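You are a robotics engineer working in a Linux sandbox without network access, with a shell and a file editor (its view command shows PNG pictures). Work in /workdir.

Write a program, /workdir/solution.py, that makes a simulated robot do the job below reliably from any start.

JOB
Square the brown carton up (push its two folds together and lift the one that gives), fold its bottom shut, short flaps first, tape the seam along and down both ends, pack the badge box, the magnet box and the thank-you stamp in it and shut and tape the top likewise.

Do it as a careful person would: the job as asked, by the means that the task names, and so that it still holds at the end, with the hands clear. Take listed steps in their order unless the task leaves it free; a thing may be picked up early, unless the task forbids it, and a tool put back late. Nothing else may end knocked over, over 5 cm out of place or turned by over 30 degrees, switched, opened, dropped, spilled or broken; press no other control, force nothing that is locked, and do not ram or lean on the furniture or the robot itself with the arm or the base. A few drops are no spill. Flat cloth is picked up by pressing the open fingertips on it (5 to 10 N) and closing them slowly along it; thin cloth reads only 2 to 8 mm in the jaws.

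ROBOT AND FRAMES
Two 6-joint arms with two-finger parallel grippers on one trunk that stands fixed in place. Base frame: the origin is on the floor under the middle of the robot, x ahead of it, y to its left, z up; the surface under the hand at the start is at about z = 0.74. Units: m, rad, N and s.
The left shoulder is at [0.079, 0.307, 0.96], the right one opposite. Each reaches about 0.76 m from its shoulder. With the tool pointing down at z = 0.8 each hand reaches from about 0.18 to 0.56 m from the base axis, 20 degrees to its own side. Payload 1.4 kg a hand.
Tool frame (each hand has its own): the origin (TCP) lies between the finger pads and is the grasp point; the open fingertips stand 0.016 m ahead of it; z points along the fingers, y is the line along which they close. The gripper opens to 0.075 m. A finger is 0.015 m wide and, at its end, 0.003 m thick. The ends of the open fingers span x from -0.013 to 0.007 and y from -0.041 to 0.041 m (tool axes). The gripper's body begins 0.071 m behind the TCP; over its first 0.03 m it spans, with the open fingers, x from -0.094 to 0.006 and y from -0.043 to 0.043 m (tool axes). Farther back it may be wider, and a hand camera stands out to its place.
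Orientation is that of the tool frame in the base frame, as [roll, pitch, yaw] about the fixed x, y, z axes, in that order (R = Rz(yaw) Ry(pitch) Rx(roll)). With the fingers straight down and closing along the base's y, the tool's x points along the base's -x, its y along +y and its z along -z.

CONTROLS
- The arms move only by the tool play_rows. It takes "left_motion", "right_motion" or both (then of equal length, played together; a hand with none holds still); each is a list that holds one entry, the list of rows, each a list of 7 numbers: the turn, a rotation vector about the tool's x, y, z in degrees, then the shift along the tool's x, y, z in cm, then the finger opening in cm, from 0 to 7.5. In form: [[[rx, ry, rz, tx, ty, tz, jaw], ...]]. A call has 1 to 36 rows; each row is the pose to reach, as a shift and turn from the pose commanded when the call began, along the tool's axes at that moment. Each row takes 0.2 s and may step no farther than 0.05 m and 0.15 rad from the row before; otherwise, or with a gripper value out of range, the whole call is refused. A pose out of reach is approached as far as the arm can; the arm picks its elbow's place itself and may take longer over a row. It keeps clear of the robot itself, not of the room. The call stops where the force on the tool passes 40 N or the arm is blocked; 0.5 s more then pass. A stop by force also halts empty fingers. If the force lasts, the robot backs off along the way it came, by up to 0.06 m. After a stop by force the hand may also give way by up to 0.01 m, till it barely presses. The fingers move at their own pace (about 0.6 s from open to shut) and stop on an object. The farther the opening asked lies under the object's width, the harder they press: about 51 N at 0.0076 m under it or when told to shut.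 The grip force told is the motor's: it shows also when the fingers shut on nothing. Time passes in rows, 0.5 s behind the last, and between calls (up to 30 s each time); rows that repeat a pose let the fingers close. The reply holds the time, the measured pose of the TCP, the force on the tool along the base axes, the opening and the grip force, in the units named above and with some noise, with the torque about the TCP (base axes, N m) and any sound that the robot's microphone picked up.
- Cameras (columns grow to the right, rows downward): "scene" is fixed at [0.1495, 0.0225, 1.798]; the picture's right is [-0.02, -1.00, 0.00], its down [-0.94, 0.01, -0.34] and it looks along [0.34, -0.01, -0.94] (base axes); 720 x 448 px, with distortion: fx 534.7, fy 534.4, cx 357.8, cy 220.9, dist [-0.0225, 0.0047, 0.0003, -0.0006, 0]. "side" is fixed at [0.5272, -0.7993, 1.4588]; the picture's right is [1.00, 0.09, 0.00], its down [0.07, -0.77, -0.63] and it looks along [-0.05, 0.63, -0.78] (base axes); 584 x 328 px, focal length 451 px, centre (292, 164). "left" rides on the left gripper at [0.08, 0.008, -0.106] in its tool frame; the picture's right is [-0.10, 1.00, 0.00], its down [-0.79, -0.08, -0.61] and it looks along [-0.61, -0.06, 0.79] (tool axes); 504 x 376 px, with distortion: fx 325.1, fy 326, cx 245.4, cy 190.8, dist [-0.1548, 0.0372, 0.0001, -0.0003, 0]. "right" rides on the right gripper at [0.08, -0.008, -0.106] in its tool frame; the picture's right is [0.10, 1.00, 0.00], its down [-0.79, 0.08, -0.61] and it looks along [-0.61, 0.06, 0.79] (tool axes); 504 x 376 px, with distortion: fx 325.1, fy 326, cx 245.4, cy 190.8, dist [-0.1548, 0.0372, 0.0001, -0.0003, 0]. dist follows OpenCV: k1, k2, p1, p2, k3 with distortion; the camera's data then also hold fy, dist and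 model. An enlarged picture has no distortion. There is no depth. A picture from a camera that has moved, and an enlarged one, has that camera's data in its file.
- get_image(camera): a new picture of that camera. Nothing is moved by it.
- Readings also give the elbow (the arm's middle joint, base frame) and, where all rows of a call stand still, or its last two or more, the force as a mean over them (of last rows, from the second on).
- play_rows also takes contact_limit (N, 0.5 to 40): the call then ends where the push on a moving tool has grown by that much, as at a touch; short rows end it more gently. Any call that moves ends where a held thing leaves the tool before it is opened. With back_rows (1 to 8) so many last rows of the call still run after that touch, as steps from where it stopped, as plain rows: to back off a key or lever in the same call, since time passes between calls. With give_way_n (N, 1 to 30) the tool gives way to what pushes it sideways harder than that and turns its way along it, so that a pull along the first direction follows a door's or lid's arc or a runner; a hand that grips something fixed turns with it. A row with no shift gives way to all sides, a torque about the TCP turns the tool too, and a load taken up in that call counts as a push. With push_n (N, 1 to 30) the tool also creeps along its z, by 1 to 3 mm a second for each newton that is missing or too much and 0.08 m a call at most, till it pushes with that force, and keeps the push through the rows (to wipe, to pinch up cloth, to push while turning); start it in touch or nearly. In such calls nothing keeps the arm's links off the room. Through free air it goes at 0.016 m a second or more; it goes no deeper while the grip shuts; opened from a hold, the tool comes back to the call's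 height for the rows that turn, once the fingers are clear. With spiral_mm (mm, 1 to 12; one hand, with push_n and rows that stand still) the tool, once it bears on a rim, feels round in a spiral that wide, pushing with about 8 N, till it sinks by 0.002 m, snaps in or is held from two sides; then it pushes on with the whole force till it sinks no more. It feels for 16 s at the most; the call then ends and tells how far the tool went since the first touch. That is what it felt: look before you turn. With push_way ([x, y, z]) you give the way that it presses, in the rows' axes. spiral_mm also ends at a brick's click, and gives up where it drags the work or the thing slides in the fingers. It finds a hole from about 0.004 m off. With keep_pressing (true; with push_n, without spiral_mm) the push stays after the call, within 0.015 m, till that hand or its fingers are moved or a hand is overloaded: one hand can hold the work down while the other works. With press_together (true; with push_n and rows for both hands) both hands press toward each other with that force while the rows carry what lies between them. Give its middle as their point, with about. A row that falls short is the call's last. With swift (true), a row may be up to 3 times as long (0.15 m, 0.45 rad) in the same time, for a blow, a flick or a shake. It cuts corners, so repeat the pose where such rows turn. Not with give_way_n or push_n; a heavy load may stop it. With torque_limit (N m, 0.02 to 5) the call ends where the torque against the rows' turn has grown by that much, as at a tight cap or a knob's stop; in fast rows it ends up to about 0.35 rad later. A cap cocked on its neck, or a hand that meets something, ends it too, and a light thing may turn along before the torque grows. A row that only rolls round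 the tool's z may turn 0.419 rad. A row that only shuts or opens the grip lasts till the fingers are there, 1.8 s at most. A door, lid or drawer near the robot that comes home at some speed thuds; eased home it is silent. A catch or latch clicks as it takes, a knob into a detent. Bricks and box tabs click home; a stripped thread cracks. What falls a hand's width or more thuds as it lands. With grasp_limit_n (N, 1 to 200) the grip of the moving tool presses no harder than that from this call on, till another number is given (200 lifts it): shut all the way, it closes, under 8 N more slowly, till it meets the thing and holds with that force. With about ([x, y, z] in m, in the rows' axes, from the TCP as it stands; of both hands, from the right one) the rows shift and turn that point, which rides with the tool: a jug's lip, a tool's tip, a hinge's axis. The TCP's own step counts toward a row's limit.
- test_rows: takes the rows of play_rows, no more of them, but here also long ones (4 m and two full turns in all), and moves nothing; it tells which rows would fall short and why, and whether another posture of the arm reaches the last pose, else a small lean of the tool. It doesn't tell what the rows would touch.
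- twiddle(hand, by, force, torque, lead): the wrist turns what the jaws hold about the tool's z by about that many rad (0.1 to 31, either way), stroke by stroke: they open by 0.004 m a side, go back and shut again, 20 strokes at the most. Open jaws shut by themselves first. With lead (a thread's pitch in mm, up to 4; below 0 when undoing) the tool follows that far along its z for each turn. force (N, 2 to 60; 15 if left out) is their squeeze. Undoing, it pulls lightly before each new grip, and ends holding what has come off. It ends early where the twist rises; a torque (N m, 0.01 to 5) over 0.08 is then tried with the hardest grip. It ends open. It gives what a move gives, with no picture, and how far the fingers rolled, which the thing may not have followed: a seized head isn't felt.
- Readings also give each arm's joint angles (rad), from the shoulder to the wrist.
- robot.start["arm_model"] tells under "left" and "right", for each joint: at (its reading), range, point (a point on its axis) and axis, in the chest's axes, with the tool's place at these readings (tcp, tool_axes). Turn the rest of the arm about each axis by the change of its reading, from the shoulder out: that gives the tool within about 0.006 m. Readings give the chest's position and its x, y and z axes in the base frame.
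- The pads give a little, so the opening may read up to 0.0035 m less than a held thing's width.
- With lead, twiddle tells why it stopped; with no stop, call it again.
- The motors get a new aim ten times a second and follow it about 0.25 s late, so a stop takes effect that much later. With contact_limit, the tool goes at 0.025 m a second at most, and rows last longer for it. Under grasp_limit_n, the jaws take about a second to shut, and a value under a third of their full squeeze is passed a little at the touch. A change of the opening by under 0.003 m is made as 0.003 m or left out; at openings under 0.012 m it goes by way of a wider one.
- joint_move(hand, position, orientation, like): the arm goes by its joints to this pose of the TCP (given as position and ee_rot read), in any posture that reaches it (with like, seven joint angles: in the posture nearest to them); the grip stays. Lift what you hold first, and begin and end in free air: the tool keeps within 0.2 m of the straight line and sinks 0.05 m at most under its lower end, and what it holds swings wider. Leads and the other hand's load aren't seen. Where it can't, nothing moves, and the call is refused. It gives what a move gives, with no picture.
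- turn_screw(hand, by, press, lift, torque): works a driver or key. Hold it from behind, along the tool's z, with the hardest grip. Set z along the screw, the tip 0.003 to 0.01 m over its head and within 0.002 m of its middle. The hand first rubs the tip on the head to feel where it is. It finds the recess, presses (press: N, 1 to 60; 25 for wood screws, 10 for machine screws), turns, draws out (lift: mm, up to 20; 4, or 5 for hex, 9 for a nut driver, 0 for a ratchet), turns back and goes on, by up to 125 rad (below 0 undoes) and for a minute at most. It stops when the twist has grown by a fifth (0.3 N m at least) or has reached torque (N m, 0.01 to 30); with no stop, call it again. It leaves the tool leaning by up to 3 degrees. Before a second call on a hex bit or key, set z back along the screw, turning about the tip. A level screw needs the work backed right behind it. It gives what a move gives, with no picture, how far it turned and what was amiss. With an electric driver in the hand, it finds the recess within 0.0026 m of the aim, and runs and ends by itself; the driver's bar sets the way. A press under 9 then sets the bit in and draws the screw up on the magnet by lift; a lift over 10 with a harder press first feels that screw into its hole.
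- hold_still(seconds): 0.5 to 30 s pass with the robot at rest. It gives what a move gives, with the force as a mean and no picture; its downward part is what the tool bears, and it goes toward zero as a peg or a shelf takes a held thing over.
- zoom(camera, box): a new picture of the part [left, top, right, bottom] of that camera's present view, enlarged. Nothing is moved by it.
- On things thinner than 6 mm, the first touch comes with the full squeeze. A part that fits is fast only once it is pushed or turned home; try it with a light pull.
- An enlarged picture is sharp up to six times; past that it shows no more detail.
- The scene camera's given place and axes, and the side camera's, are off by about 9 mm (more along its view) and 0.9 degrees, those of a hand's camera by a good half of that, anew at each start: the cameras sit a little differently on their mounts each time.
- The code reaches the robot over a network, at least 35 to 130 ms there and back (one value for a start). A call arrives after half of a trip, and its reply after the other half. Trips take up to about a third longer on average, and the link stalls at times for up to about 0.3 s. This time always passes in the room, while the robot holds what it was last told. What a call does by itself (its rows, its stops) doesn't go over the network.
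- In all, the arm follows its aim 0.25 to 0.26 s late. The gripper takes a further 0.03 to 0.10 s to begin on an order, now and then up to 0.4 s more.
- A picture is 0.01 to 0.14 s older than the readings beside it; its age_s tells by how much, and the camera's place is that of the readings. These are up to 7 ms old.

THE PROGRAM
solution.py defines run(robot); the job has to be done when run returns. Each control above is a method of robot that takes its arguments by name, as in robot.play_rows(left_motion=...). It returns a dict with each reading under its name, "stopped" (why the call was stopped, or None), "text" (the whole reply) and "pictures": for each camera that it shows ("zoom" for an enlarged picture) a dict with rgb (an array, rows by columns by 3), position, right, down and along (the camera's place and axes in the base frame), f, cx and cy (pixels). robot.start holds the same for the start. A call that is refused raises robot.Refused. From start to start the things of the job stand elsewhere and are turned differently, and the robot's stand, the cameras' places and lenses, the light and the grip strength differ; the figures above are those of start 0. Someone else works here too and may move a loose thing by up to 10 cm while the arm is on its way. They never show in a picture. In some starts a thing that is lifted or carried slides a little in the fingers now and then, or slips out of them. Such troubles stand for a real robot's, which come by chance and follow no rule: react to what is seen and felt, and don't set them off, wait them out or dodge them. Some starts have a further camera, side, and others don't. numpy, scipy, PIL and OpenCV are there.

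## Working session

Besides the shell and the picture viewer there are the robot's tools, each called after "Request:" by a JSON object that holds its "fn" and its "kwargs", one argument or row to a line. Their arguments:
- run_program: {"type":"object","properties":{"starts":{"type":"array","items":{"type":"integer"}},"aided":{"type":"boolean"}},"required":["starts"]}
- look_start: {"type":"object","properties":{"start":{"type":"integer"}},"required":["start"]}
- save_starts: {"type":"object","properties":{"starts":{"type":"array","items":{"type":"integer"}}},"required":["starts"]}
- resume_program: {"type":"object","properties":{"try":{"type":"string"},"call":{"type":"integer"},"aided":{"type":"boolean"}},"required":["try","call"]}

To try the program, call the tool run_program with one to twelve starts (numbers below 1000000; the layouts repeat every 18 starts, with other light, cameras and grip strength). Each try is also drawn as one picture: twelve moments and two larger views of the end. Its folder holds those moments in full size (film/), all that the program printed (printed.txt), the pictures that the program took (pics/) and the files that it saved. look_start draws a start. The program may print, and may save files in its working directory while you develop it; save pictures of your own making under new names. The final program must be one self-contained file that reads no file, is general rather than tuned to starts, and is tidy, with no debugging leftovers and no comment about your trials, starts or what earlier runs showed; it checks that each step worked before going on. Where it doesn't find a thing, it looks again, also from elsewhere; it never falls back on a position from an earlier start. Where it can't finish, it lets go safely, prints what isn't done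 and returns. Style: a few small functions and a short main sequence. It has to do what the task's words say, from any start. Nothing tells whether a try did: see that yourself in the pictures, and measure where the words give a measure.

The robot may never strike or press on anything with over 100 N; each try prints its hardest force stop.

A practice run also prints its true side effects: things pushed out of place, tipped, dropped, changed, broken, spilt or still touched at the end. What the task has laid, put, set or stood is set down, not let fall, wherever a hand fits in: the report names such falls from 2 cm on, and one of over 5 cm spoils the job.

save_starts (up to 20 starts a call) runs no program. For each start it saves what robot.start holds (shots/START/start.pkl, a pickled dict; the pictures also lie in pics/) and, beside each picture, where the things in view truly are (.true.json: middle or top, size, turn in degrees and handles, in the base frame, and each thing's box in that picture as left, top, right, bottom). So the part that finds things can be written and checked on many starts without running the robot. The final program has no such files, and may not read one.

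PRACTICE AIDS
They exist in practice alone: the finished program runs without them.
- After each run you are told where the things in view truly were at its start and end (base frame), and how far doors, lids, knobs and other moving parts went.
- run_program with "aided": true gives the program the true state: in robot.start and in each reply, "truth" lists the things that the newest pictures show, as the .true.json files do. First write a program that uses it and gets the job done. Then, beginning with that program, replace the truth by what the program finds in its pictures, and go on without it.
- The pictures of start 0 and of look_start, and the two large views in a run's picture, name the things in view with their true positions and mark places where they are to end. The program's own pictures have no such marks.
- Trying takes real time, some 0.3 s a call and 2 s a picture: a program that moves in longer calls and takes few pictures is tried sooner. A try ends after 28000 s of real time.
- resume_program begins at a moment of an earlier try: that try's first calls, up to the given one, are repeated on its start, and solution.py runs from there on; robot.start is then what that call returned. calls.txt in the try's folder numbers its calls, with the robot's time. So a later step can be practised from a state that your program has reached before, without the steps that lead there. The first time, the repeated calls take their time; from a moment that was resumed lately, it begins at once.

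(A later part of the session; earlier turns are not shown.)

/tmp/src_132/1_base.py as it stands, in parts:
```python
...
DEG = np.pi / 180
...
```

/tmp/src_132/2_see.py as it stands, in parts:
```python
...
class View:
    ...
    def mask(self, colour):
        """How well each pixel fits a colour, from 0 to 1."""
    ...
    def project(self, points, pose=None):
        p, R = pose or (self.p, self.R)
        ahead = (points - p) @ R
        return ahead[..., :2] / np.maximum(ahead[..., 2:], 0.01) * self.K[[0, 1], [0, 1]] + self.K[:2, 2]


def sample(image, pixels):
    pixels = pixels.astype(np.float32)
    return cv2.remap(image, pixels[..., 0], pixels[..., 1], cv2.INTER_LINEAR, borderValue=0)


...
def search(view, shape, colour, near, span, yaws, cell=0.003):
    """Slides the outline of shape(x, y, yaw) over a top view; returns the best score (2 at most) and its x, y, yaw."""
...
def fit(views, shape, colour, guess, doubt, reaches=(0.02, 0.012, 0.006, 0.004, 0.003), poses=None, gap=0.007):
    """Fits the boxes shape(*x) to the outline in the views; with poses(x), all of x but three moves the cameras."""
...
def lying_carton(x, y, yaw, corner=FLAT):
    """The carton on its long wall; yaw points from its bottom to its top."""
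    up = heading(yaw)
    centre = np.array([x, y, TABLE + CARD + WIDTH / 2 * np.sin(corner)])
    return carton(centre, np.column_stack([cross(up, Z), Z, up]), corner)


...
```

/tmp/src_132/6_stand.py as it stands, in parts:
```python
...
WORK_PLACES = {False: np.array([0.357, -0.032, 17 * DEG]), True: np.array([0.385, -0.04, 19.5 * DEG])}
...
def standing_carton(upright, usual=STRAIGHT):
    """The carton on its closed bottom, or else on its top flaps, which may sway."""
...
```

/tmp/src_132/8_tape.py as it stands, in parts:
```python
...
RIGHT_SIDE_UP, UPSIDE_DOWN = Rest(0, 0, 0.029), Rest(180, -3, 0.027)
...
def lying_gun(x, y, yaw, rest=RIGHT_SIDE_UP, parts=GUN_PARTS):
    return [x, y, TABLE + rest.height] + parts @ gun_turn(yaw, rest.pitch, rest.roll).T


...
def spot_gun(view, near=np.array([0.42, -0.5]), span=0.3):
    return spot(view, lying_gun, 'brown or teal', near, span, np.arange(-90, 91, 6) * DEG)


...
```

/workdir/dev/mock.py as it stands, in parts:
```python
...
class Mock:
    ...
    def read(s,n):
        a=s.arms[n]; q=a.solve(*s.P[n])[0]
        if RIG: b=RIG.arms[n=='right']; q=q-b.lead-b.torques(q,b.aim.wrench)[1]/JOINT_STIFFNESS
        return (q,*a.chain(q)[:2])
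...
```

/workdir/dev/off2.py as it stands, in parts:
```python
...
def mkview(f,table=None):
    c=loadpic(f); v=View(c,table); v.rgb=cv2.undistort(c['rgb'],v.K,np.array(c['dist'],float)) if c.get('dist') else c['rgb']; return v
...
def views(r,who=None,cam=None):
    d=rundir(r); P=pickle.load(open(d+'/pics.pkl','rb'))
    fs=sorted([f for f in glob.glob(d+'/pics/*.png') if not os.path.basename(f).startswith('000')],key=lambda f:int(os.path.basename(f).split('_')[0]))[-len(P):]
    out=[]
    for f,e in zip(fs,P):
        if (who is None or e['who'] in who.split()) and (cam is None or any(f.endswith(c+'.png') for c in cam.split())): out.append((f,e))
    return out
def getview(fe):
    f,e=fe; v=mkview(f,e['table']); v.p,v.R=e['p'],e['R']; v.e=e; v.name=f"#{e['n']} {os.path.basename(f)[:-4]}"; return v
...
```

View /workdir/v/m.png

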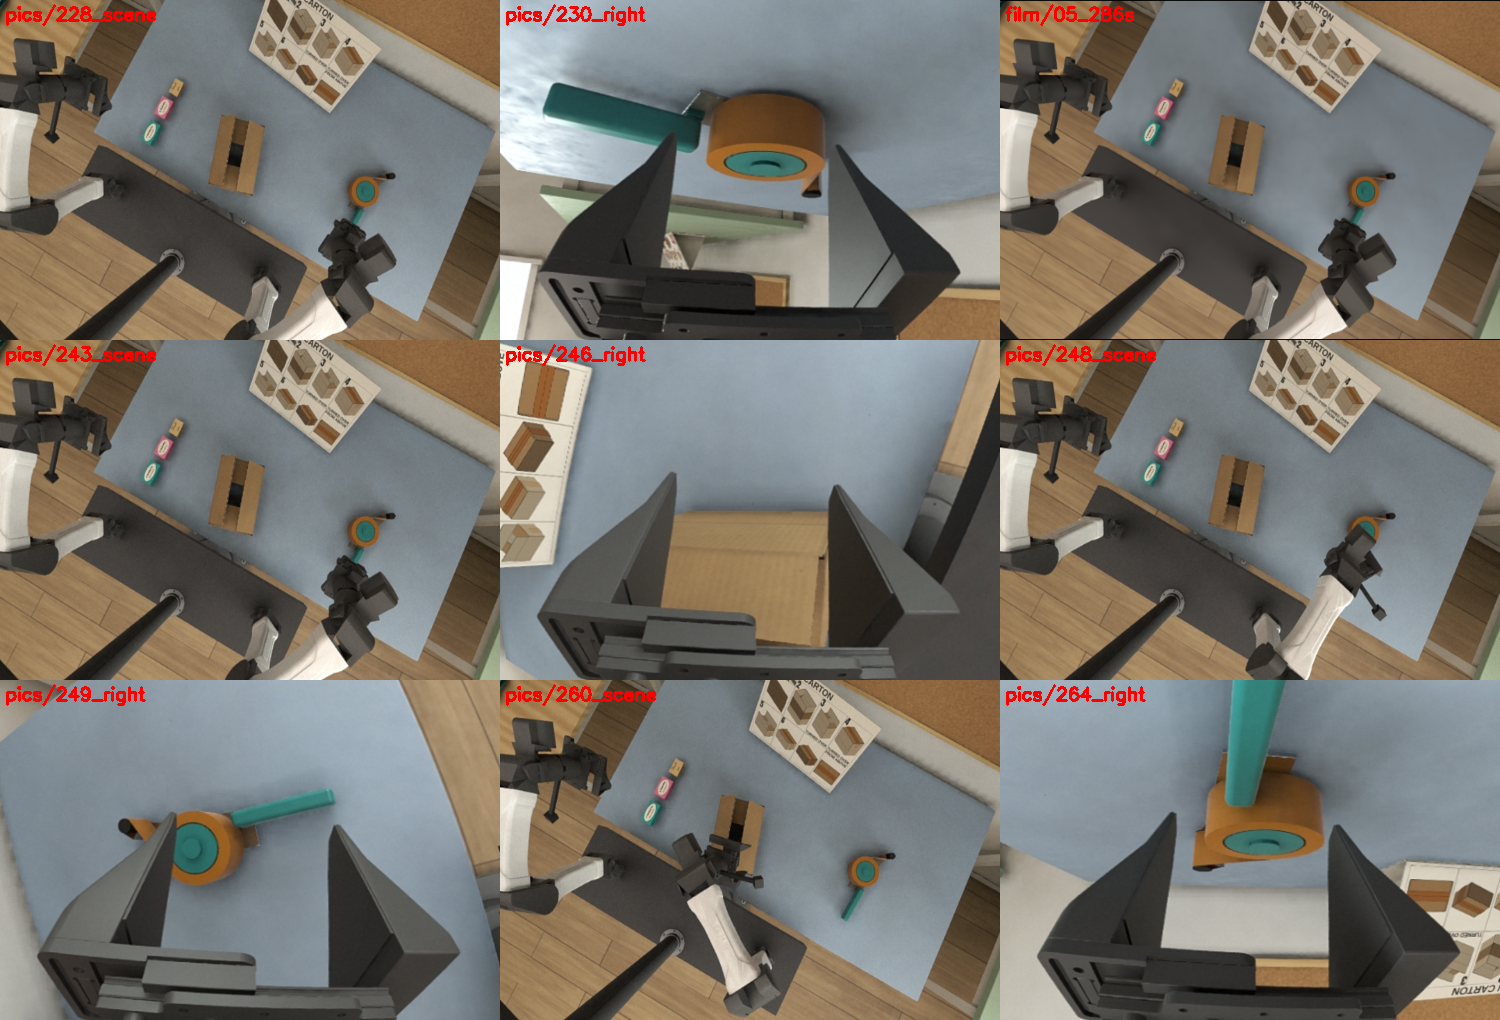

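```bash
cd /workdir && cat dev/off2.py | sed -n 1,60p; python3 -c "
import cv2,numpy as np
fs=['158_zoom','170_zoom','176_zoom','177_zoom']
ims=[cv2.resize(cv2.imread(f'runs/132_start101/pics/{f}.png'),(400,400)) for f in fs]
for i,f in zip(ims,fs): cv2.putText(i,f,(5,20),0,0.6,(0,0,255),2)
cv2.imwrite('v/m.png',np.hstack(ims))"
```

```text
import glob,os,json,pickle,sys,time
if os.path.exists('/workdir/v/m.png'): os.remove('/workdir/v/m.png')
for f in sorted(glob.glob('/workdir/src/[0-8]_*.py')): exec(compile(open(f).read(),f,'exec'))
np.set_printoptions(precision=3,suppress=True,linewidth=200)
def loadpic(f):
    c=json.load(open(f[:-4]+'.json')); c['rgb']=np.ascontiguousarray(cv2.imread(f)[...,::-1]); return c
def mkview(f,table=None):
    c=loadpic(f); v=View(c,table); v.rgb=cv2.undistort(c['rgb'],v.K,np.array(c['dist'],float)) if c.get('dist') else c['rgb']; return v
def draw(v,B,pose=None,scale=1,full=False,col=(255,0,0),im=None):
    im=cv2.resize(v.rgb,None,fx=scale,fy=scale) if im is None else im
    if B is None: return im
    if full:
        for b in v.project(B,pose):
            for i,j in EDGES: cv2.line(im,*[tuple(np.clip(np.round((b[k]+0.5)*scale-0.5),-9999,9999).astype(int).tolist()) for k in(i,j)],col,1)
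    else:
        for q in outline(v,B,pose,0.005)[1]: cv2.circle(im,tuple(np.round((q+0.5)*scale-0.5).astype(int).tolist()),1,col,-1)
    return im
def sheet(ims,cols,w,out='/workdir/v/m.png',ar=0.72):
    h=int(w*ar); S=np.zeros((h*((len(ims)+cols-1)//cols),w*cols,3),np.uint8)
    for i,im in enumerate(ims):
        k=min(w/im.shape[1],h/im.shape[0]); im=cv2.resize(im,None,fx=k,fy=k,interpolation=cv2.INTER_AREA)[:h,:w]; S[i//cols*h:i//cols*h+im.shape[0],i%cols*w:i%cols*w+im.shape[1]]=im
    cv2.imwrite(out,S[...,::-1])
def true_flat(T):
    P=[];Q=[]
    for k,q in(('c',(-0.075,0)),('c back wall',(0.075,0)),('c left wall',(-0.11,0)),('c back top flap',(0.075,0.0888)),('c back bottom flap',(0.075,-0.0888)),('c front top flap',(-0.075,0.0888)),('c front bottom flap',(-0.075,-0.0888)),('c left top flap',(-0.11,0.085)),('c left bottom flap',(-0.11,-0.085))):
        if k in T: P.append(T[k]['centre'][:2]); Q.append((q[1],-q[0]))
    P=np.array(P);Q=np.array(Q); zp=(P-P.mean(0))@[1,1j]; zq=(Q-Q.mean(0))@[1,1j]; yaw=np.angle((zp*zq.conj()).sum())
    return np.array((*(P.mean(0)-turn(yaw*Z)[:2,:2]@Q.mean(0)),yaw))
LAY=pickle.load(open('/workdir/dev/lay.pkl','rb'))
def rundir(r):
    r,*st=str(r).split(':'); return glob.glob('/workdir/runs/%03d_start%s'%(int(r),st[0] if st else '*'))[0]
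def views(r,who=None,cam=None):
    d=rundir(r); P=pickle.load(open(d+'/pics.pkl','rb'))
    fs=sorted([f for f in glob.glob(d+'/pics/*.png') if not os.path.basename(f).startswith('000')],key=lambda f:int(os.path.basename(f).split('_')[0]))[-len(P):]
    out=[]
    for f,e in zip(fs,P):
        if (who is None or e['who'] in who.split()) and (cam is None or any(f.endswith(c+'.png') for c in cam.split())): out.append((f,e))
    return out
def getview(fe):
    f,e=fe; v=mkview(f,e['table']); v.p,v.R=e['p'],e['R']; v.e=e; v.name=f"#{e['n']} {os.path.basename(f)[:-4]}"; return v
def masks(v,colour='brown'): return (np.dstack([v.mask(colour),v.mask('table')*0.4,v.mask('table')])*255).astype(np.uint8)
def label(im,t): im=im.copy(); cv2.putText(im,t,(4,im.shape[1]//22),0,im.shape[1]/700,(255,255,0),max(1,im.shape[1]//400)); return im
def rigof(r,step):
    d,state,name=pickle.loads(pickle.load(open(rundir(r)+'/snaps.pkl','rb'))[step][1]); A=Arm('left',1),Arm('right',-1)
    for a,st in zip(A,state['arms']): a.__dict__.update(st); a.aim=Aim(*a.aim)
    return A,state
```

View /workdir/v/m.png

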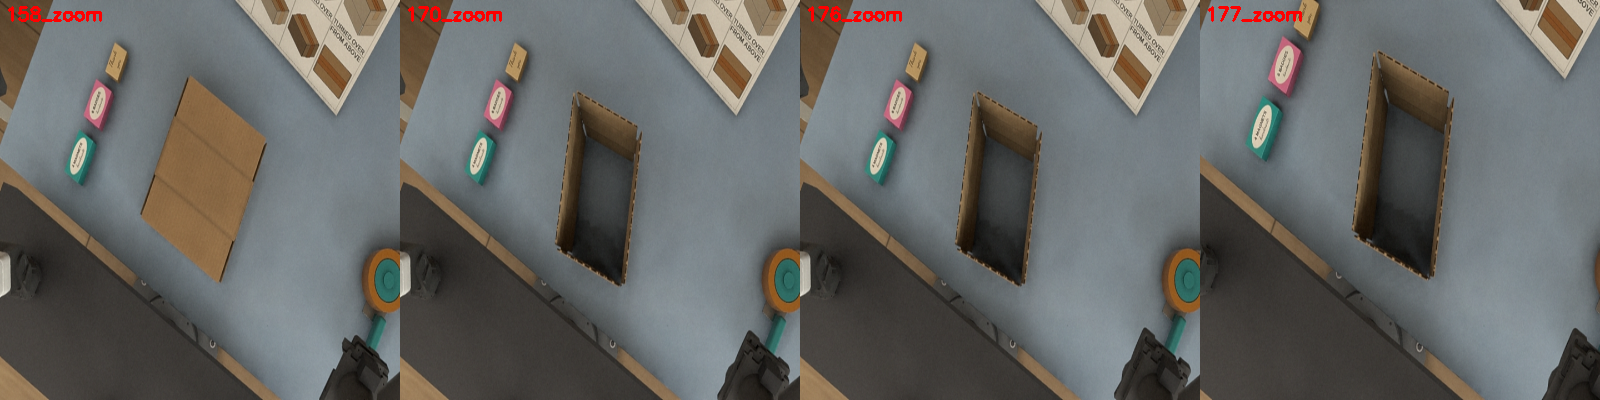

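```bash
cd /workdir && cat > /tmp/a.py <<'E'
exec(open('/workdir/dev/off2.py').read())
sc=mkview('runs/132_start101/pics/000_scene.png'); print(sc.p)
for f in ('170_zoom','176_zoom','177_zoom'):
    v=mkview(f'runs/132_start101/pics/{f}.png',sc.table)
    for shape,near in ((lambda x, y, yaw, corner=90 * DEG: lying_carton(x, y, yaw, corner),np.array([0.4,0,0])),(standing_carton(False), WORK_PLACES[False])):
        score, place = search(v, shape, 'brown', near[:2], 0.16, near[2] + np.arange(-40, 41, 4) * DEG)
        found = fit([v], shape, 'brown', np.r_[place, 90 * DEG], [0.02, 0.02, 0.1, 0.1])
        print(f,v.warm.shape,round(score,2),found.x,round(found.seen,2),round(found.matched,2))
E
python3 /tmp/a.py; grep -h "stance" runs/12[0-8]_start*/log.txt | cut -c1-250 | head -4; grep -n "find_stance" -B3 -A10 src/8_turn.py | head -60
```

```text
[ 0.286 -0.132  1.78 ]
170_zoom (450, 720) 0.86 [0.403 0.003 0.145 1.58 ] 0.37 0.84
170_zoom (450, 720) 1.33 [ 0.392 -0.019  0.328  1.381] 0.44 0.63
176_zoom (450, 720) 0.86 [0.403 0.003 0.147 1.581] 0.36 0.85
176_zoom (450, 720) 1.33 [ 0.392 -0.018  0.295  1.412] 0.41 0.71
177_zoom (450, 720) 0.87 [ 0.404 -0.002  0.14   1.574] 0.36 0.8
177_zoom (450, 720) 1.33 [ 0.392 -0.018  0.3    1.408] 0.37 0.71
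#125 pic scene find_stance
  stance [(4.74, array([ 0.384, -0.002,  0.022,  1.576]), 0.88, 0.92), (1.72, array([ 0.354, -0.026,  0.021,  1.574]), 0.22, 0.8)]
#135 pic scene find_stance
  stance [(1.98, array([ 0.396, -0.043,  0.29 ,  1.574]), 0.43, 0.91), (4.05, array([ 0.358, -0.021,  0.274,  1.563]), 0.66, 0.69)]
27-    goal = WORK_PLACES[True]
28-    for _ in range(6):
29-        shapes = standing_carton(rig.upright, STRAIGHT if rig.upright else SHUT), carton_on_end
30:        on_end, place = find_stance(rig, *((shape, rig.places['carton']) for shape in shapes))
31-        if on_end:
32-            rig.upright, rig.short_flaps = True, 0
33-            quarter_turn(rig, place, HALF_SIZE[::-1], np.array([0.014, 0]), goal, 0)
34-        elif rig.upright:
35-            return
36-        else:
37-            quarter_turn(rig, place, HALF_SIZE, np.array([0.075, 0.028]), goal - [0, 0, 12 * DEG], 30)
38-    raise Trouble('the carton could not be turned over')
```

```bash
cd /workdir && cat > /tmp/b.py <<'E'
exec(open('/workdir/dev/off2.py').read())
from multiprocessing import Pool
HANDLE=np.linspace([[-0.145, -0.027, 0], [-0.145, -0.007, 0]], [[-0.05, -0.027, 0], [-0.05, -0.007, 0]])
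H2=np.linspace([[-0.1, -0.022, 0], [-0.1, -0.012, 0]], [[-0.04, -0.022, 0], [-0.04, -0.012, 0]])
def teal(v,p,H): return round(float(sample(v.mask('teal'), v.project(lying_gun(*p, RIGHT_SIDE_UP, H))).mean()),2)
def job(r):
    out=[]
    try: V=views(r)
    except Exception as e: return r,[]
    for i,fe in enumerate(V):
        f,e=fe
        if e['who']=='reach_for' and f.endswith('right.png'):
            v=getview(fe); T=e.get('T',{}).get('teal tape gun')
            if T is None: continue
            p=spot_gun(v,np.array(T['centre'][:2]),0.13)
            out.append(('close',None) if p is None else ('close',teal(v,p,HANDLE),teal(v,p,H2),int(p[2]/DEG)))
            if V[i-1][1]['who']=='views_around':
                v=getview(V[i-1]); p=spot_gun(v)
                out.append((V[i-1][0].split('_')[-1][:-4],None) if p is None else (V[i-1][0].split('_')[-1][:-4],teal(v,p,HANDLE),teal(v,p,H2),int(p[2]/DEG)))
    return r,out
R=[f"{int(d.split('/')[1][:3])}:{d.split('start')[1]}" for d in sorted(glob.glob('runs/126_start*')+glob.glob('runs/128_start*')+glob.glob('runs/11[0-3]_start*')+glob.glob('runs/10[5-9]_start*'))]
with Pool(4) as P:
    for r,o in P.map(job,R):
        if o: print(r,o)
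sc=mkview('runs/132_start101/pics/228_scene.png'); p=spot_gun(sc); print('101 scene',p,teal(sc,p,HANDLE),teal(sc,p,H2))
v=mkview('runs/132_start101/pics/230_right.png'); p=spot_gun(v,p,0.13); print('101 close',p,p is not None and (teal(v,p,HANDLE),teal(v,p,H2)))
E
nproc; python3 /tmp/b.py 2>&1 | cut -c1-230
```

```text
2
105:18 [('close', None), ('close', 0.88, 1.0, -8), ('scene', 0.48, 0.84, -7), ('close', 0.83, 1.0, -7)]
105:19 [('close', 0.71, 1.0, 21), ('scene', 1.0, 1.0, 20), ('close', 0.81, 1.0, 22)]
105:20 [('close', 0.97, 1.0, 11), ('scene', 1.0, 1.0, 12), ('close', 0.98, 1.0, 12), ('close', 0.55, 1.0, 15), ('close', 0.89, 1.0, 16)]
105:21 [('close', 0.71, 1.0, 15), ('scene', 1.0, 1.0, 14), ('close', 0.81, 1.0, 15)]
105:22 [('close', 0.79, 1.0, 2), ('scene', 1.0, 1.0, 2), ('close', 0.79, 1.0, 3)]
105:23 [('close', 0.6, 1.0, 19), ('scene', 1.0, 1.0, 19), ('close', 0.84, 1.0, 19), ('close', 0.79, 1.0, 19), ('close', 0.71, 1.0, 20)]
107:24 [('close', 0.55, 1.0, 11), ('scene', 1.0, 1.0, 10), ('close', 0.65, 1.0, 11)]
107:25 [('close', 0.67, 1.0, 25), ('scene', 0.3, 0.63, 26), ('close', 0.79, 1.0, 26)]
107:26 [('close', 0.66, 1.0, 25), ('scene', 0.98, 1.0, 26), ('close', 0.73, 1.0, 25)]
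107:27 [('close', 0.81, 1.0, 28), ('scene', 1.0, 1.0, 27), ('close', 0.84, 1.0, 28)]
107:28 [('close', 0.77, 1.0, 14), ('scene', 1.0, 1.0, 13), ('close', 0.81, 1.0, 14)]
107:29 [('close', 0.79, 1.0, -4), ('scene', 1.0, 1.0, -3), ('close', 0.79, 1.0, -4)]
107:30 [('close', 0.78, 1.0, 24), ('scene', 1.0, 1.0, 24), ('close', 0.86, 1.0, 24)]
107:31 [('close', 0.76, 1.0, 32), ('scene', 1.0, 1.0, 31), ('close', 0.75, 1.0, 32)]
107:32 [('close', 0.81, 1.0, -9), ('scene', 1.0, 1.0, -11), ('close', 0.93, 1.0, -9)]
107:33 [('close', 0.72, 1.0, -11), ('scene', 0.41, 0.81, -10), ('close', 0.72, 1.0, -11)]
107:34 [('close', 0.85, 1.0, 9), ('scene', 1.0, 0.97, 8)]
107:35 [('close', 0.81, 1.0, -7), ('scene', 0.97, 0.8, -7), ('close', 0.82, 1.0, -7)]
108:34 [('close', 0.87, 1.0, 9)]
109:36 [('close', None), ('close', 0.78, 1.0, -8), ('scene', 1.0, 1.0, -8), ('close', 0.79, 1.0, -7)]
109:37 [('close', 0.61, 1.0, 20), ('scene', 1.0, 1.0, 20), ('close', 0.73, 1.0, 21)]
109:38 [('close', 0.81, 1.0, 12), ('scene', 1.0, 1.0, 11), ('close', 0.61, 1.0, 14), ('close', 0.83, 1.0, 12)]
109:39 [('close', 0.73, 1.0, 15), ('scene', 1.0, 1.0, 14), ('close', 0.81, 1.0, 15)]
109:40 [('close', 0.81, 1.0, 2), ('scene', 1.0, 1.0, 2), ('close', 0.82, 1.0, 2), ('close', 0.86, 1.0, 2)]
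109:41 [('close', 0.55, 1.0, 20), ('scene', 0.48, 0.92, 20), ('close', 0.7, 1.0, 19)]
109:42 [('close', 0.67, 1.0, 10), ('scene', 1.0, 1.0, 9), ('close', 0.67, 1.0, 10)]
109:43 [('close', 0.67, 1.0, 26), ('scene', 0.52, 0.98, 26), ('close', 0.66, 1.0, 26)]
109:44 [('close', 0.69, 1.0, 25), ('scene', 1.0, 1.0, 26), ('close', 0.73, 1.0, 26)]
109:45 [('close', 0.75, 1.0, 28), ('scene', 1.0, 1.0, 29), ('close', 0.77, 1.0, 29)]
109:46 [('close', 0.65, 1.0, 14), ('scene', 1.0, 1.0, 14), ('close', None)]
109:47 [('close', 0.69, 1.0, -4), ('scene', 1.0, 1.0, -4), ('close', 0.78, 1.0, -4)]
113:46 [('close', 0.36, 0.73, -4), ('right', None), ('close', 0.59, 1.0, 14), ('right', None), ('close', 0.63, 1.0, 49), ('right', None)]
126:66 [('close', 0.79, 1.0, 24), ('scene', 0.68, 1.0, 24), ('close', 0.89, 1.0, 25)]
126:67 [('close', 0.75, 1.0, 31), ('scene', 1.0, 1.0, 32), ('close', 0.79, 1.0, 31)]
126:68 [('close', 0.67, 1.0, -9), ('scene', 1.0, 1.0, -10), ('close', 0.67, 1.0, -9)]
126:69 [('close', 0.8, 1.0, -11), ('scene', 1.0, 1.0, -10), ('close', 0.85, 1.0, -11)]
126:70 [('close', 0.69, 1.0, 10), ('scene', 1.0, 1.0, 9), ('close', 0.73, 1.0, 11)]
126:71 [('close', 0.76, 1.0, -7), ('scene', 0.92, 1.0, -7), ('close', 0.93, 1.0, -6)]
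126:72 [('close', None), ('close', 1.0, 1.0, -8), ('scene', 0.0, 0.0, -54), ('close', 0.85, 1.0, -8), ('close', 0.89, 1.0, -7), ('close', 0.83, 1.0, 8), ('right', None)]
126:73 [('close', 0.75, 1.0, 20), ('scene', 1.0, 1.0, 19), ('close', 0.71, 1.0, 20)]
126:74 [('close', 0.81, 1.0, 11), ('scene', 0.83, 0.87, 11), ('close', 0.81, 1.0, 12)]
126:75 [('close', 0.6, 1.0, 14), ('scene', 1.0, 1.0, 14), ('close', 0.65, 1.0, 19), ('right', None), ('close', 0.75, 1.0, 15)]
126:76 [('close', 0.83, 1.0, 3), ('scene', 1.0, 1.0, 2), ('close', 0.88, 1.0, 3)]
126:77 [('close', 0.66, 1.0, 19), ('scene', 1.0, 1.0, 20), ('close', 0.74, 1.0, 6), ('close', 0.83, 1.0, 6)]
128:84 [('close', 0.75, 1.0, 24), ('scene', 1.0, 1.0, 25), ('close', 0.79, 1.0, 23), ('right', None), ('close', 0.81, 1.0, 24)]
128:85 [('close', 0.79, 1.0, 32), ('scene', 1.0, 1.0, 32), ('close', 0.81, 1.0, 32), ('right', None), ('close', 0.81, 1.0, 32), ('right', None), ('close', 0.77, 1.0, 32), ('right', None), ('close', 0.77, 1.0, 32), ('right', None),
101 scene [ 0.493 -0.527 -0.076] 0.47 0.93
101 close [ 0.478 -0.561 -0.057] (1.0, 1.0)
```

```bash
cd /workdir && cat src/8_tape* | head -220
```

```text
# ---- the tape gun

ROLLER = np.array([0.1415, -0.051, 0.003])
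GUN_GRIP = np.array([-0.05, -0.017, 0]), frame(lean(X, 35), Y)
GUN_PARTS = np.array([cuboid([-0.09, -0.017, 0], np.eye(3), (0.127, 0.021, 0.028))]
                     + [cuboid([0.034, 0.008, 0], turn(angle * DEG * Z), (0.106, 0.014, 0.048))
                        for angle in range(0, 180, 15)])
GUN_NOSE = cuboid(ROLLER, np.eye(3), (0.026, 0.026, 0.05))[None]
Rest = namedtuple('Rest', 'roll pitch height')
RIGHT_SIDE_UP, UPSIDE_DOWN = Rest(0, 0, 0.029), Rest(180, -3, 0.027)
ON_EDGE = Rest(90, -6, 0.047), Rest(-90, -21, 0.049), Rest(-90, 48, 0.087)
RESTS = RIGHT_SIDE_UP, UPSIDE_DOWN, *ON_EDGE


def gun_turn(yaw, pitch, roll):
    return turn(yaw * Z) @ turn(pitch * DEG * Y) @ turn(roll * DEG * X)


def lying_gun(x, y, yaw, rest=RIGHT_SIDE_UP, parts=GUN_PARTS):
    return [x, y, TABLE + rest.height] + parts @ gun_turn(yaw, rest.pitch, rest.roll).T


def gun_grasp(arm, place, R=GUN_GRIP[1].T, handle=ZERO):
    """The aim that holds the lying gun, rolled about its handle as far as the arm needs to reach it."""
    grip = lying_gun(*place, parts=GUN_GRIP[0])
    return arm.reachable(touch(grip, gun_turn(place[2], 0, roll) @ R.T, tip=handle)
                         for roll in sorted(range(-30, 31, 3), key=abs))


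def spot_gun(view, near=np.array([0.42, -0.5]), span=0.3):
    return spot(view, lying_gun, 'brown or teal', near, span, np.arange(-90, 91, 6) * DEG)


def find_fallen_gun(rig):
    """The way in which the gun lies, and its x, y and yaw."""
    handle, fits = np.linspace([[-0.145, -0.027, 0], [-0.145, -0.007, 0]], [[-0.05, -0.027, 0], [-0.05, -0.007, 0]]), []
    for view, rest, yaws in product(views_around(rig, rig.right), RESTS, np.arange(-180, 180, 6).reshape(2, -1) * DEG):
        parts = np.concatenate([GUN_PARTS, GUN_NOSE]) if rest in ON_EDGE else GUN_PARTS
        shape = partial(lying_gun, rest=rest, parts=parts)
        score, place = search(view, shape, 'brown or teal', np.array([0.4, -0.48]), 0.27, yaws)
        found = fit([view], shape, 'brown or teal', place, [0.01, 0.01, 0.15], (0.012, 0.008, 0.005, 0.003), gap=0.005)
        teal = sample(view.mask('teal'), view.project(lying_gun(*found.x, rest, handle))).mean()
        fits.append((score + found.seen + teal, rest, found.x))
    rig.rest()
    score, rest, place = max(fits, key=lambda found: found[0])
    note('fallen', rest[:2], place * [1000, 1000, 1 / DEG], np.array([max(f[0] for f in fits if f[1] is r) for r in RESTS]).round(2), D['T'].get('teal tape gun'))  #dev
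    check(score > 1.6, 'the tape gun is nowhere to be seen')
    return rest, place


def topple_gun(rig, rest, place):
    """Tips the gun off its edge, onto its side plate."""
    arm, hub = rig.right, gun_turn(place[2], rest.pitch, rest.roll)[:, 2]
    top = on_table(lying_gun(*place, rest, np.array([0.034, 0.008, 0])), 0.092)
    outwards = (top - arm.shoulder) * [1, 1, 0]
    way = arm.easiest(([touch(top + out * hub + up * Z, frame(lean(outwards, tilt), cross(Z, outwards)), jaw=0)
                        for out, up in ((0.06, 0.13), (0.06, 0), (0, 0.008), (-0.045, 0.008), (-0.045, 0.13))]
                       for tilt in (0, 15, 30, 45)), 0.1, 0.0)
    check(way, 'the tape gun is out of reach')
    rig.travel({arm: way[0]})
    rig.go(arm, *way[1:], step=0.012)


def turn_gun(rig, rest, place):
    """Lifts the gun by the end of its handle, so loosely that it swings down, and lays it down right side up."""
    arm, across = rig.right, gun_turn(place[2], 0, rest.roll)[:, 1]
    end, middle = lying_gun(*place, rest, np.array([-0.11, -0.017, 0])), np.array([0.38, -0.48, TABLE])
    laying = (0.13, 0.3), (0.13, 0.26), (0.06, 0.25), (-0.02, 0.21), (-0.08, 0.12), (-0.09, 0.031)

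    def ways():
        for yaw, side, low, high in product(np.radians([0, 25, -25, 50, -50]), (1, -1), *[(0, 20, -20, 40, -40)] * 2):
            R, lifted = (frame(lean(heading(place[2]), tilt), side * across) for tilt in (low, high))
            arc = [Aim(middle + ahead * heading(yaw) + height * Z,
                       frame(lean(heading(yaw), 15 + 70 * height), side * heading(yaw + np.pi / 2)))
                   for ahead, height in laying]
            yield [Aim(end + 0.1 * Z, R, OPEN), Aim(end, R), Aim(on_table(0.7 * end + 0.3 * middle, 0.3), lifted), *arc]

    way = arm.easiest(ways(), 0.08, -0.03, above=0.005)
    check(way, 'the tape gun is out of reach')
    rig.travel({arm: way[0]})
    rig.go(arm, way[1], step=0.015)
    rig.grip([arm], 0, rows=5, grasp_limit_n=GENTLE)
    check(0.015 < arm.gap < 0.035, 'the tape gun is not in the fingers')
    arm.taken_from, arm.weight, arm.weight_at = way[-1], 4.0, ZERO
    rig.go(arm, way[2], step=0.02, hold=0)
    rig.travel({arm: way[3]}, hold=2)
    rig.go(arm, *way[4:], step=0.015)
    arm.weight = 0.0
    let_go(rig, arm, OPEN)
    rig.shift({arm: 0.08 * Z})


def right_gun(rig):
    """Sees to it that the gun lies right side up and handy again after a mishap."""
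    for _ in range(5):
        rest, place = find_fallen_gun(rig)
        if rest is RIGHT_SIDE_UP and abs(place[2]) < 65 * DEG and rig.right.ease([gun_grasp(rig.right, place)]) > -0.1:
            rig.places['tape gun'] = place
            return
        (topple_gun if rest in ON_EDGE else turn_gun)(rig, rest, place)
    raise Trouble('the tape gun could not be righted')


class Gun:
    """The tape gun in the right hand: its place and turn there, and where it belongs on the table."""

    def __init__(self, rig):
        self.rig, self.arm, self.twist = rig, rig.right, 4 * DEG
        self.p, self.R = -GUN_GRIP[0] @ GUN_GRIP[1], GUN_GRIP[1].T
        if 'gun home' in rig.places:
            right_gun(rig)
        reach_for(rig, 'tape gun', self.arm, spot_gun, self.plan)
        self.home = rig.places.setdefault('gun home', rig.places['tape gun'])
        rig.grip([self.arm], 0, rows=4, grasp_limit_n=200)
        check(0.015 < self.arm.gap < 0.037, 'the tape gun is not in the fingers')
        self.p = self.p + (self.arm.aim.p - self.arm.pose()[0]) @ self.arm.aim.R * [1, 0, 1]
        self.arm.weight, self.arm.weight_at = 5.0, self.p + self.R @ (0.008 * X)
        self.arm.taken_from = self.lying(self.home)
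        grasp = self.lying(rig.places['tape gun'])
        rig.go(self.arm, self.arm.above(grasp, 0.03), self.arm.above(grasp, 0.15), step=0.02, hold=0)
        check(self.arm.gap < 0.027, 'the tape gun sits askew in the fingers')

    def plan(self, place):
        grasp = self.lying(place)
        return self.arm, (Aim(grasp.p - 0.1 * grasp.R[:, 2], grasp.R, OPEN), grasp)

    def lying(self, place):
        return gun_grasp(self.arm, place, self.R, self.p + self.R @ GUN_GRIP[0])

    def roller(self):
        return self.arm.point(self.p + self.R @ ROLLER)

    def over(self, box, u, z, slope, force=ZERO, v=0.0):
        """The aim that has the roller at u and z by the seam, with the handle raised by slope towards the robot."""
        yaw = box.place[2] + np.interp(u, [-0.1, 0.122], [self.twist, -5 * DEG])
        R = turn(yaw * Z) @ turn(slope * DEG * Y) @ turn(90 * DEG * X)
        return touch(box.at(u, v, z), R @ self.R.T, force, tip=self.p + self.R @ ROLLER)

    def choose_twist(self, box):
        """Twists the gun just enough for the wrist to reach the near wall; more brings the camera to the shoulder."""
        for self.twist in np.arange(9) * DEG:
            if self.arm.motors(self.over(box, -END, DEPTH, 41, 5.5 * box.u))[1] > 0.07:
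                return

    def measure(self):
        """Holds the gun low over bare table and finds how it has come to sit in the fingers."""
        self.rig.travel({self.arm: self.over(Box([0.41, -0.25, 17 * DEG], 0.8), 0, 0, 48)}, hold=2)
        p, R = self.arm.pose()

        def held(*x):
            turned = turn(self.R @ x[3:]) @ self.R
            return self.p + self.R @ (GUN_GRIP[0] + x[:3]) - turned @ GUN_GRIP[0], turned

        def shape(*x):
            return p + (held(*x)[0] + GUN_PARTS @ held(*x)[1].T) @ R.T

        found = fit([self.rig.overview(p, 0.45)], shape, 'brown or teal', np.zeros(6),
                    [0.005, 0.004, 0.005, 0.02, 0.08, 0.02], (0.025, 0.02, 0.012, 0.006, 0.004, 0.003), gap=0.005)
        note('held', np.round(found.x * ([1000] * 3 + [1 / DEG] * 3), 1), round(found.seen, 2), round(found.matched, 2))  #dev
        check(self.arm.gap > 0.015, 'the tape gun has slipped')
        if found.seen > 0.35 and found.matched > 0.6:
            self.p, self.R = held(*found.x * [0, 0, 1, 0, 1, 0])
            self.arm.taken_from = self.lying(self.home)


# ---- taping

END, TOP, DEPTH = 0.126, 0.013, -0.064
FAR_STRAY = -0.0055  # The stretched arm carries the gun left of where it reads.
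FINGER_EDGE = TIP + 0.004 * X


def pressing(box, u, z, force, yaw, tilt):
    """The left hand's open fingers on the top, one each side of the seam."""
    towards = turn(-yaw * DEG * Z) @ box.u
    return touch(box.at(u, 0, z), frame(lean(towards, tilt), cross(Z, towards)), -force * Z, OPEN, FINGER_EDGE)


def hold_flaps(rig, box):
    """Presses both long flaps shut near the robot's end, and then leans the hand out of the gun's way."""
    arm, hand, shifts = rig.left, partial(pressing, box, -0.04), [rig.flap_shift]

    def on_flaps(angle):
        """The hand turns as it goes down, so that its fingertips come in towards the seam with the flaps."""
        apart = min((WIDTH / 2 - 0.055 * np.sin(angle * DEG)) / 0.039, 0.97)
        force = np.interp(angle, [min(np.mean(box.long_flaps), 82), 90], [0, 14])
        return hand(0.002 + 0.055 * np.cos(angle * DEG), force, np.arccos(apart) / DEG, 20)

    rig.travel({arm: hand(0.09, 0, 14, 20)})
    rig.go(arm, on_flaps(10)._replace(p=on_flaps(10).p + shifts[0]), step=0.015)
    rig.settle([arm])
    for aims in ([*map(on_flaps, (42, 50, 58, 66))], [*map(on_flaps, (74, 82, 90))], [hand(0.002, 15, 60, 30)],
                 [hand(0.002, 16, 60, 40)], [hand(0.002, 18, 60, 49)]):
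        rig.go(arm, *(aim._replace(p=aim.p + shifts[-1]) for aim in aims), step=0.007, swing=0.07)
        miss = aims[-1].p + aims[-1].R @ FINGER_EDGE - arm.point(FINGER_EDGE)
        shifts.append(np.clip(shifts[-1] + 0.6 * miss, -0.01, 0.01) * [1, 1, 0])
        rig.flap_shift = shifts[1]  # A finger that misses its flap lets the other flap push the hand aside.
        check(abs(miss[2]) < 0.015 and abs(miss @ box.v) < 0.017, 'the long flaps do not go down')


def leave_flaps(rig, box):
    p, R = rig.left.pose()
    rig.go(rig.left, Aim(p + 0.006 * box.v + 0.016 * Z, R), rows=3, hold=0)
    rig.go(rig.left, Aim(p + 0.1 * box.v + 0.025 * Z, R), Aim(p + 0.22 * box.v + 0.08 * (box.u + Z), R), hold=0)


def hold_far_end(rig, box):
    rig.travel({rig.left: pressing(box, 0.04, 0.06, 0, 42, 26)})
    for z, force in (0.03, 0), (0.012, 0), (0.001, 4), (0.001, 19):
        rig.go(rig.left, pressing(box, 0.04, z, force, 42, 26), step=0.015, rows=2)
        check(rig.left.point(FINGER_EDGE)[2] < box.c[2] + z + 0.012, 'a long flap has come up')


class Taping:
    """Guides the gun's roller round the carton. It rolls freely, so it may not press on the corners."""

    def __init__(self, rig, gun, box):
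        self.rig, self.gun, self.box = rig, gun, box
```

```bash
cd /workdir && cat src/4_items* && cat src/9_main*
```

```text
# ---- the three things to pack

GENTLE = 15
ASIDE = 0.3


def spot_item(item, view, near=np.array([0.45, 0.15]), span=0.35):
    return spot(view, item_shape(item), item.colour, near, span, np.arange(-90, 90, 10) * DEG,
                least=1.3 if item is STAMP else 1.0)


def grasps(item, place, ways):
    """For each lean, sideways lean and twist in ways: a pose to look from, and the grasp of an item."""
    for forward, sideways, twist in ways:
        for yaw in sorted((place[2], place[2] + np.pi), key=lambda yaw: -np.cos(yaw)):
            along = heading(yaw + twist * DEG)
            R = turn(sideways * DEG * along) @ frame(lean(along, forward), cross(Z, along))
            p = on_table(place, max(0.023 + 0.0002 * abs(sideways), item.size[2] - 0.005) - 0.0001 * forward)
            yield [Aim(p - R @ [-0.025, 0, 0.1], R, OPEN), Aim(p, R)]


def drag(rig, item, place):
    """Pulls an item nearer to the middle of the table, with a fingertip on its top."""
    top, way = on_table(place, item.size[2]), np.sign(MIDDLE[0] - place[0]) * X
    plans = [[touch(top + along * way + up * Z, R, -force * Z, 0)
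              for along, up, force in ((0.04, 0.06, 0), (0, 0.01, 0), (0, 0, 3), (0.07, 0, 3), (0.07, 0.06, 0))]
             for tilt, skew, roll in product((30, 45, 60), (0, 0.7, -0.7), range(0, 360, 45))
             for R in [frame(lean(skew * Y - way, tilt), Y) @ turn(roll * DEG * Z)]]
    arm, plan = max(((arm, arm.easiest(plans)) for arm in rig.arms), key=lambda pair: pair[0].ease(pair[1]))
    rig.travel({**{other: other.home for other in rig.arms}, arm: plan[0]})
    rig.go(arm, *plan[1:], step=0.01, rows=3)


def plan_grasp(rig, item, upright, place):
    """The arm and its aims for taking an item: squarely with the left hand if it can, else in any way that holds."""
    ways = [(forward, 0, 0) for forward in ((0,) if upright else (0, 10, 20, 30, -10))]
    plan = rig.left.easiest(grasps(item, place, ways), 0.1, 0.04, above=0.04)
    if plan:
        return rig.left, plan
    twists = (0, 20, -20, 90) if item.size[0] < 0.065 else (0, 20, -20)
    ways = sorted(((forward, sideways, twist) for forward in range(0, 60, 10) for sideways in (0, 15, -15)
                   for twist in twists), key=lambda way: way[0] + 2 * abs(way[1]) + 2 * abs(wrap(way[2], 90)))
    for least in (0.05, -0.02):
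        for arm in rig.arms:
            plan = arm.easiest(grasps(item, place, ways), 0.1, least, above=0.005)
            if plan:
                return arm, plan
    drag(rig, item, place)
    raise Trouble(f'the {item.name} lay out of reach')


def reach_for(rig, name, searcher, spotter, planner):
    """Brings open fingers round a thing, looking at it from close by first; returns the arm."""
    place = rig.places.pop(name, None)
    for looks in range(5):
        place = find(rig, searcher, name, spotter) if place is None else place
        arm, (above, grasp) = planner(place)
        rig.travel({**{other: other.home for other in rig.arms}, arm: above}, hold=1)
        expected, place = place, spotter(rig.look(arm), place, 0.13)
        note('item', name, place)  #dev
        if place is None and looks:
            place = expected  # Glare can hide it from close by, though it was just seen there.
        if place is None:
            continue
        turned = wrap(place[2] - expected[2], np.pi)
        if norm((place - expected)[:2]) < 0.02 and abs(turned) < 0.15:
            R = turn(turned * Z)
            grasp = Aim(on_table(place) + R @ (grasp.p - on_table(expected)), R @ grasp.R, OPEN)
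            rig.go(arm, grasp._replace(p=grasp.p + 0.035 * Z), step=0.02)
            rig.settle([arm], 0.003)
            rig.go(arm, grasp, step=0.012)
            rig.places[name] = place
            return arm
    raise Trouble(f'the {name} could not be taken')


def take(rig, item, upright=False):
    """Takes an item; returns the arm that holds it."""
    arm = reach_for(rig, item.name, rig.left, partial(spot_item, item), partial(plan_grasp, rig, item, upright))
    rig.grip([arm], 0, rows=5, grasp_limit_n=GENTLE)
    check(0.018 < arm.gap < 0.07, f'the {item.name} is not in the fingers')
    arm.taken_from = arm.aim
    return arm


def let_go(rig, arm, jaw):
    arm.taken_from = None
    rig.grip([arm], jaw, grasp_limit_n=200)


def put_back(rig, arm):
    """Sets what a hand holds down where it was taken from."""
    p, R = arm.taken_from[:2]
    rig.travel({arm: arm.above(arm.taken_from, 0.15)})
    rig.go(arm, Aim(p + 0.03 * Z, R), step=0.02)
    rig.go(arm, Aim(p + 0.002 * Z, R), step=0.007)
    arm.weight = 0.0
    rig.go(arm, Aim(p, R), rows=2)
    let_go(rig, arm, arm.gap + 0.028)
    rig.go(arm, arm.above(arm.aim, 0.08), hold=0)


def free_spots(rig, item):
    """Places with room for an item, those well to the left first."""
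    others = [rig.places[other.name][:2] for other in ITEMS if other is not item and other.name in rig.places]
    x, y, yaw = rig.places['carton']
    spots = [np.array([ahead, left]) for left in (0.325, 0.37, 0.25, 0.18, 0.11, 0.04, -0.02)
             for ahead in np.arange(0.28, 0.53, 0.02)]
    return [spot for spot in spots if all(norm(spot - other) > 0.098 for other in others)
            and (np.abs((spot - [x, y]) @ turn(yaw * Z)[:2, :2]) > [0.185, 0.24]).any()]


def set_aside(rig, item, arm):
    """Sets the item in the hand down as far out of the carton's way as the arm can."""
    held, yaw = arm.aim, wrap(rig.places[item.name][2], np.pi)
    down, = arm.easiest(([Aim(on_table(spot, held.p[2] - TABLE + 0.002), turn(by * Z) @ held.R)]
                         for spot in free_spots(rig, item) for by in (-yaw, np.pi - yaw, -yaw / 2)), 0.05, above=0.005)
    rig.go(arm, Aim(held.p + 0.045 * Z, held.R), Aim(down.p + 0.045 * Z, down.R), swing=0.14, hold=0)
    check(arm.gap > 0.018, f'the {item.name} slipped from the fingers')
    rig.go(arm, down, step=0.012)
    let_go(rig, arm, OPEN)
    rig.go(arm, arm.above(down, 0.08), hold=0)
    rig.places[item.name] = np.r_[down.p[:2], yaw + turn_of(down.R @ held.R.T)[2]]


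def clear_table(rig):
    """Makes room for the carton."""
    rig.rest()
    view = rig.overview()
    for item in ITEMS:
        place = spot_item(item, view)
        rig.places[item.name] = find(rig, rig.left, item.name, partial(spot_item, item)) if place is None else place
    for item in sorted(ITEMS, key=lambda item: norm(rig.places[item.name][:2] - [0.3, ASIDE])):
        for _ in range(3):
            x, y, _ = rig.places[item.name]
            if y < ASIDE or not 0.27 < x < 0.53:
                set_aside(rig, item, take(rig, item))


# ---- the job

def back_off(rig):
    """Frees both hands, puts back what they hold, and brings them up and aside."""
    failures = Trouble, rig.robot.Refused
    for arm in rig.arms:
        if arm.gap < 0.015 or not arm.taken_from:
            arm.weight = 0.0
            with suppress(*failures):
                let_go(rig, arm, arm.gap + 0.01)
    rig.withdraw()
    for arm in sorted(rig.arms, key=lambda arm: bool(arm.taken_from)):
        for _ in range(3):
            if arm.taken_from:
                with suppress(*failures):
                    put_back(rig, arm)
        with suppress(*failures):
            rig.swing(arm, arm.home)


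def attempt(rig, step, tries=7):
    for _ in range(tries):
        try:
            step(rig)
            return True
        except (Trouble, rig.robot.Refused) as trouble:
            print(f'{step.__name__}: {trouble}')
            note('TROUBLE', step.__name__, trouble)  #dev
            back_off(rig)
    return False


JOB = (('measure the arms and cameras', calibrate),
       ('make room', clear_table),
       ('square the carton up', square),
       ('stand it bottom up', stand),
       ("fold the bottom's short flaps", fold_short_flaps),
       ("fold the bottom's long flaps", fold_long_flaps),
       ('tape the bottom', tape),
       ('turn the carton over', turn_over),
       ('pack the three things', pack),
       ("fold the top's short flaps", fold_short_flaps),
       ("fold the top's long flaps", fold_long_flaps),
       ('tape the top', tape))


def run(robot):
    rig = Rig(robot)
    for done, (_, step) in enumerate(JOB):
        if not attempt(rig, step):
            print('Not done:', '; '.join(task for task, _ in JOB[done:]))
            return
    print('The carton is packed and taped shut.')
STEPS = 'calibrate clear_table square stand fold_short_flaps fold_long_flaps tape turn_over pack fold_short_flaps2 fold_long_flaps2 tape2'.split()  #dev
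```

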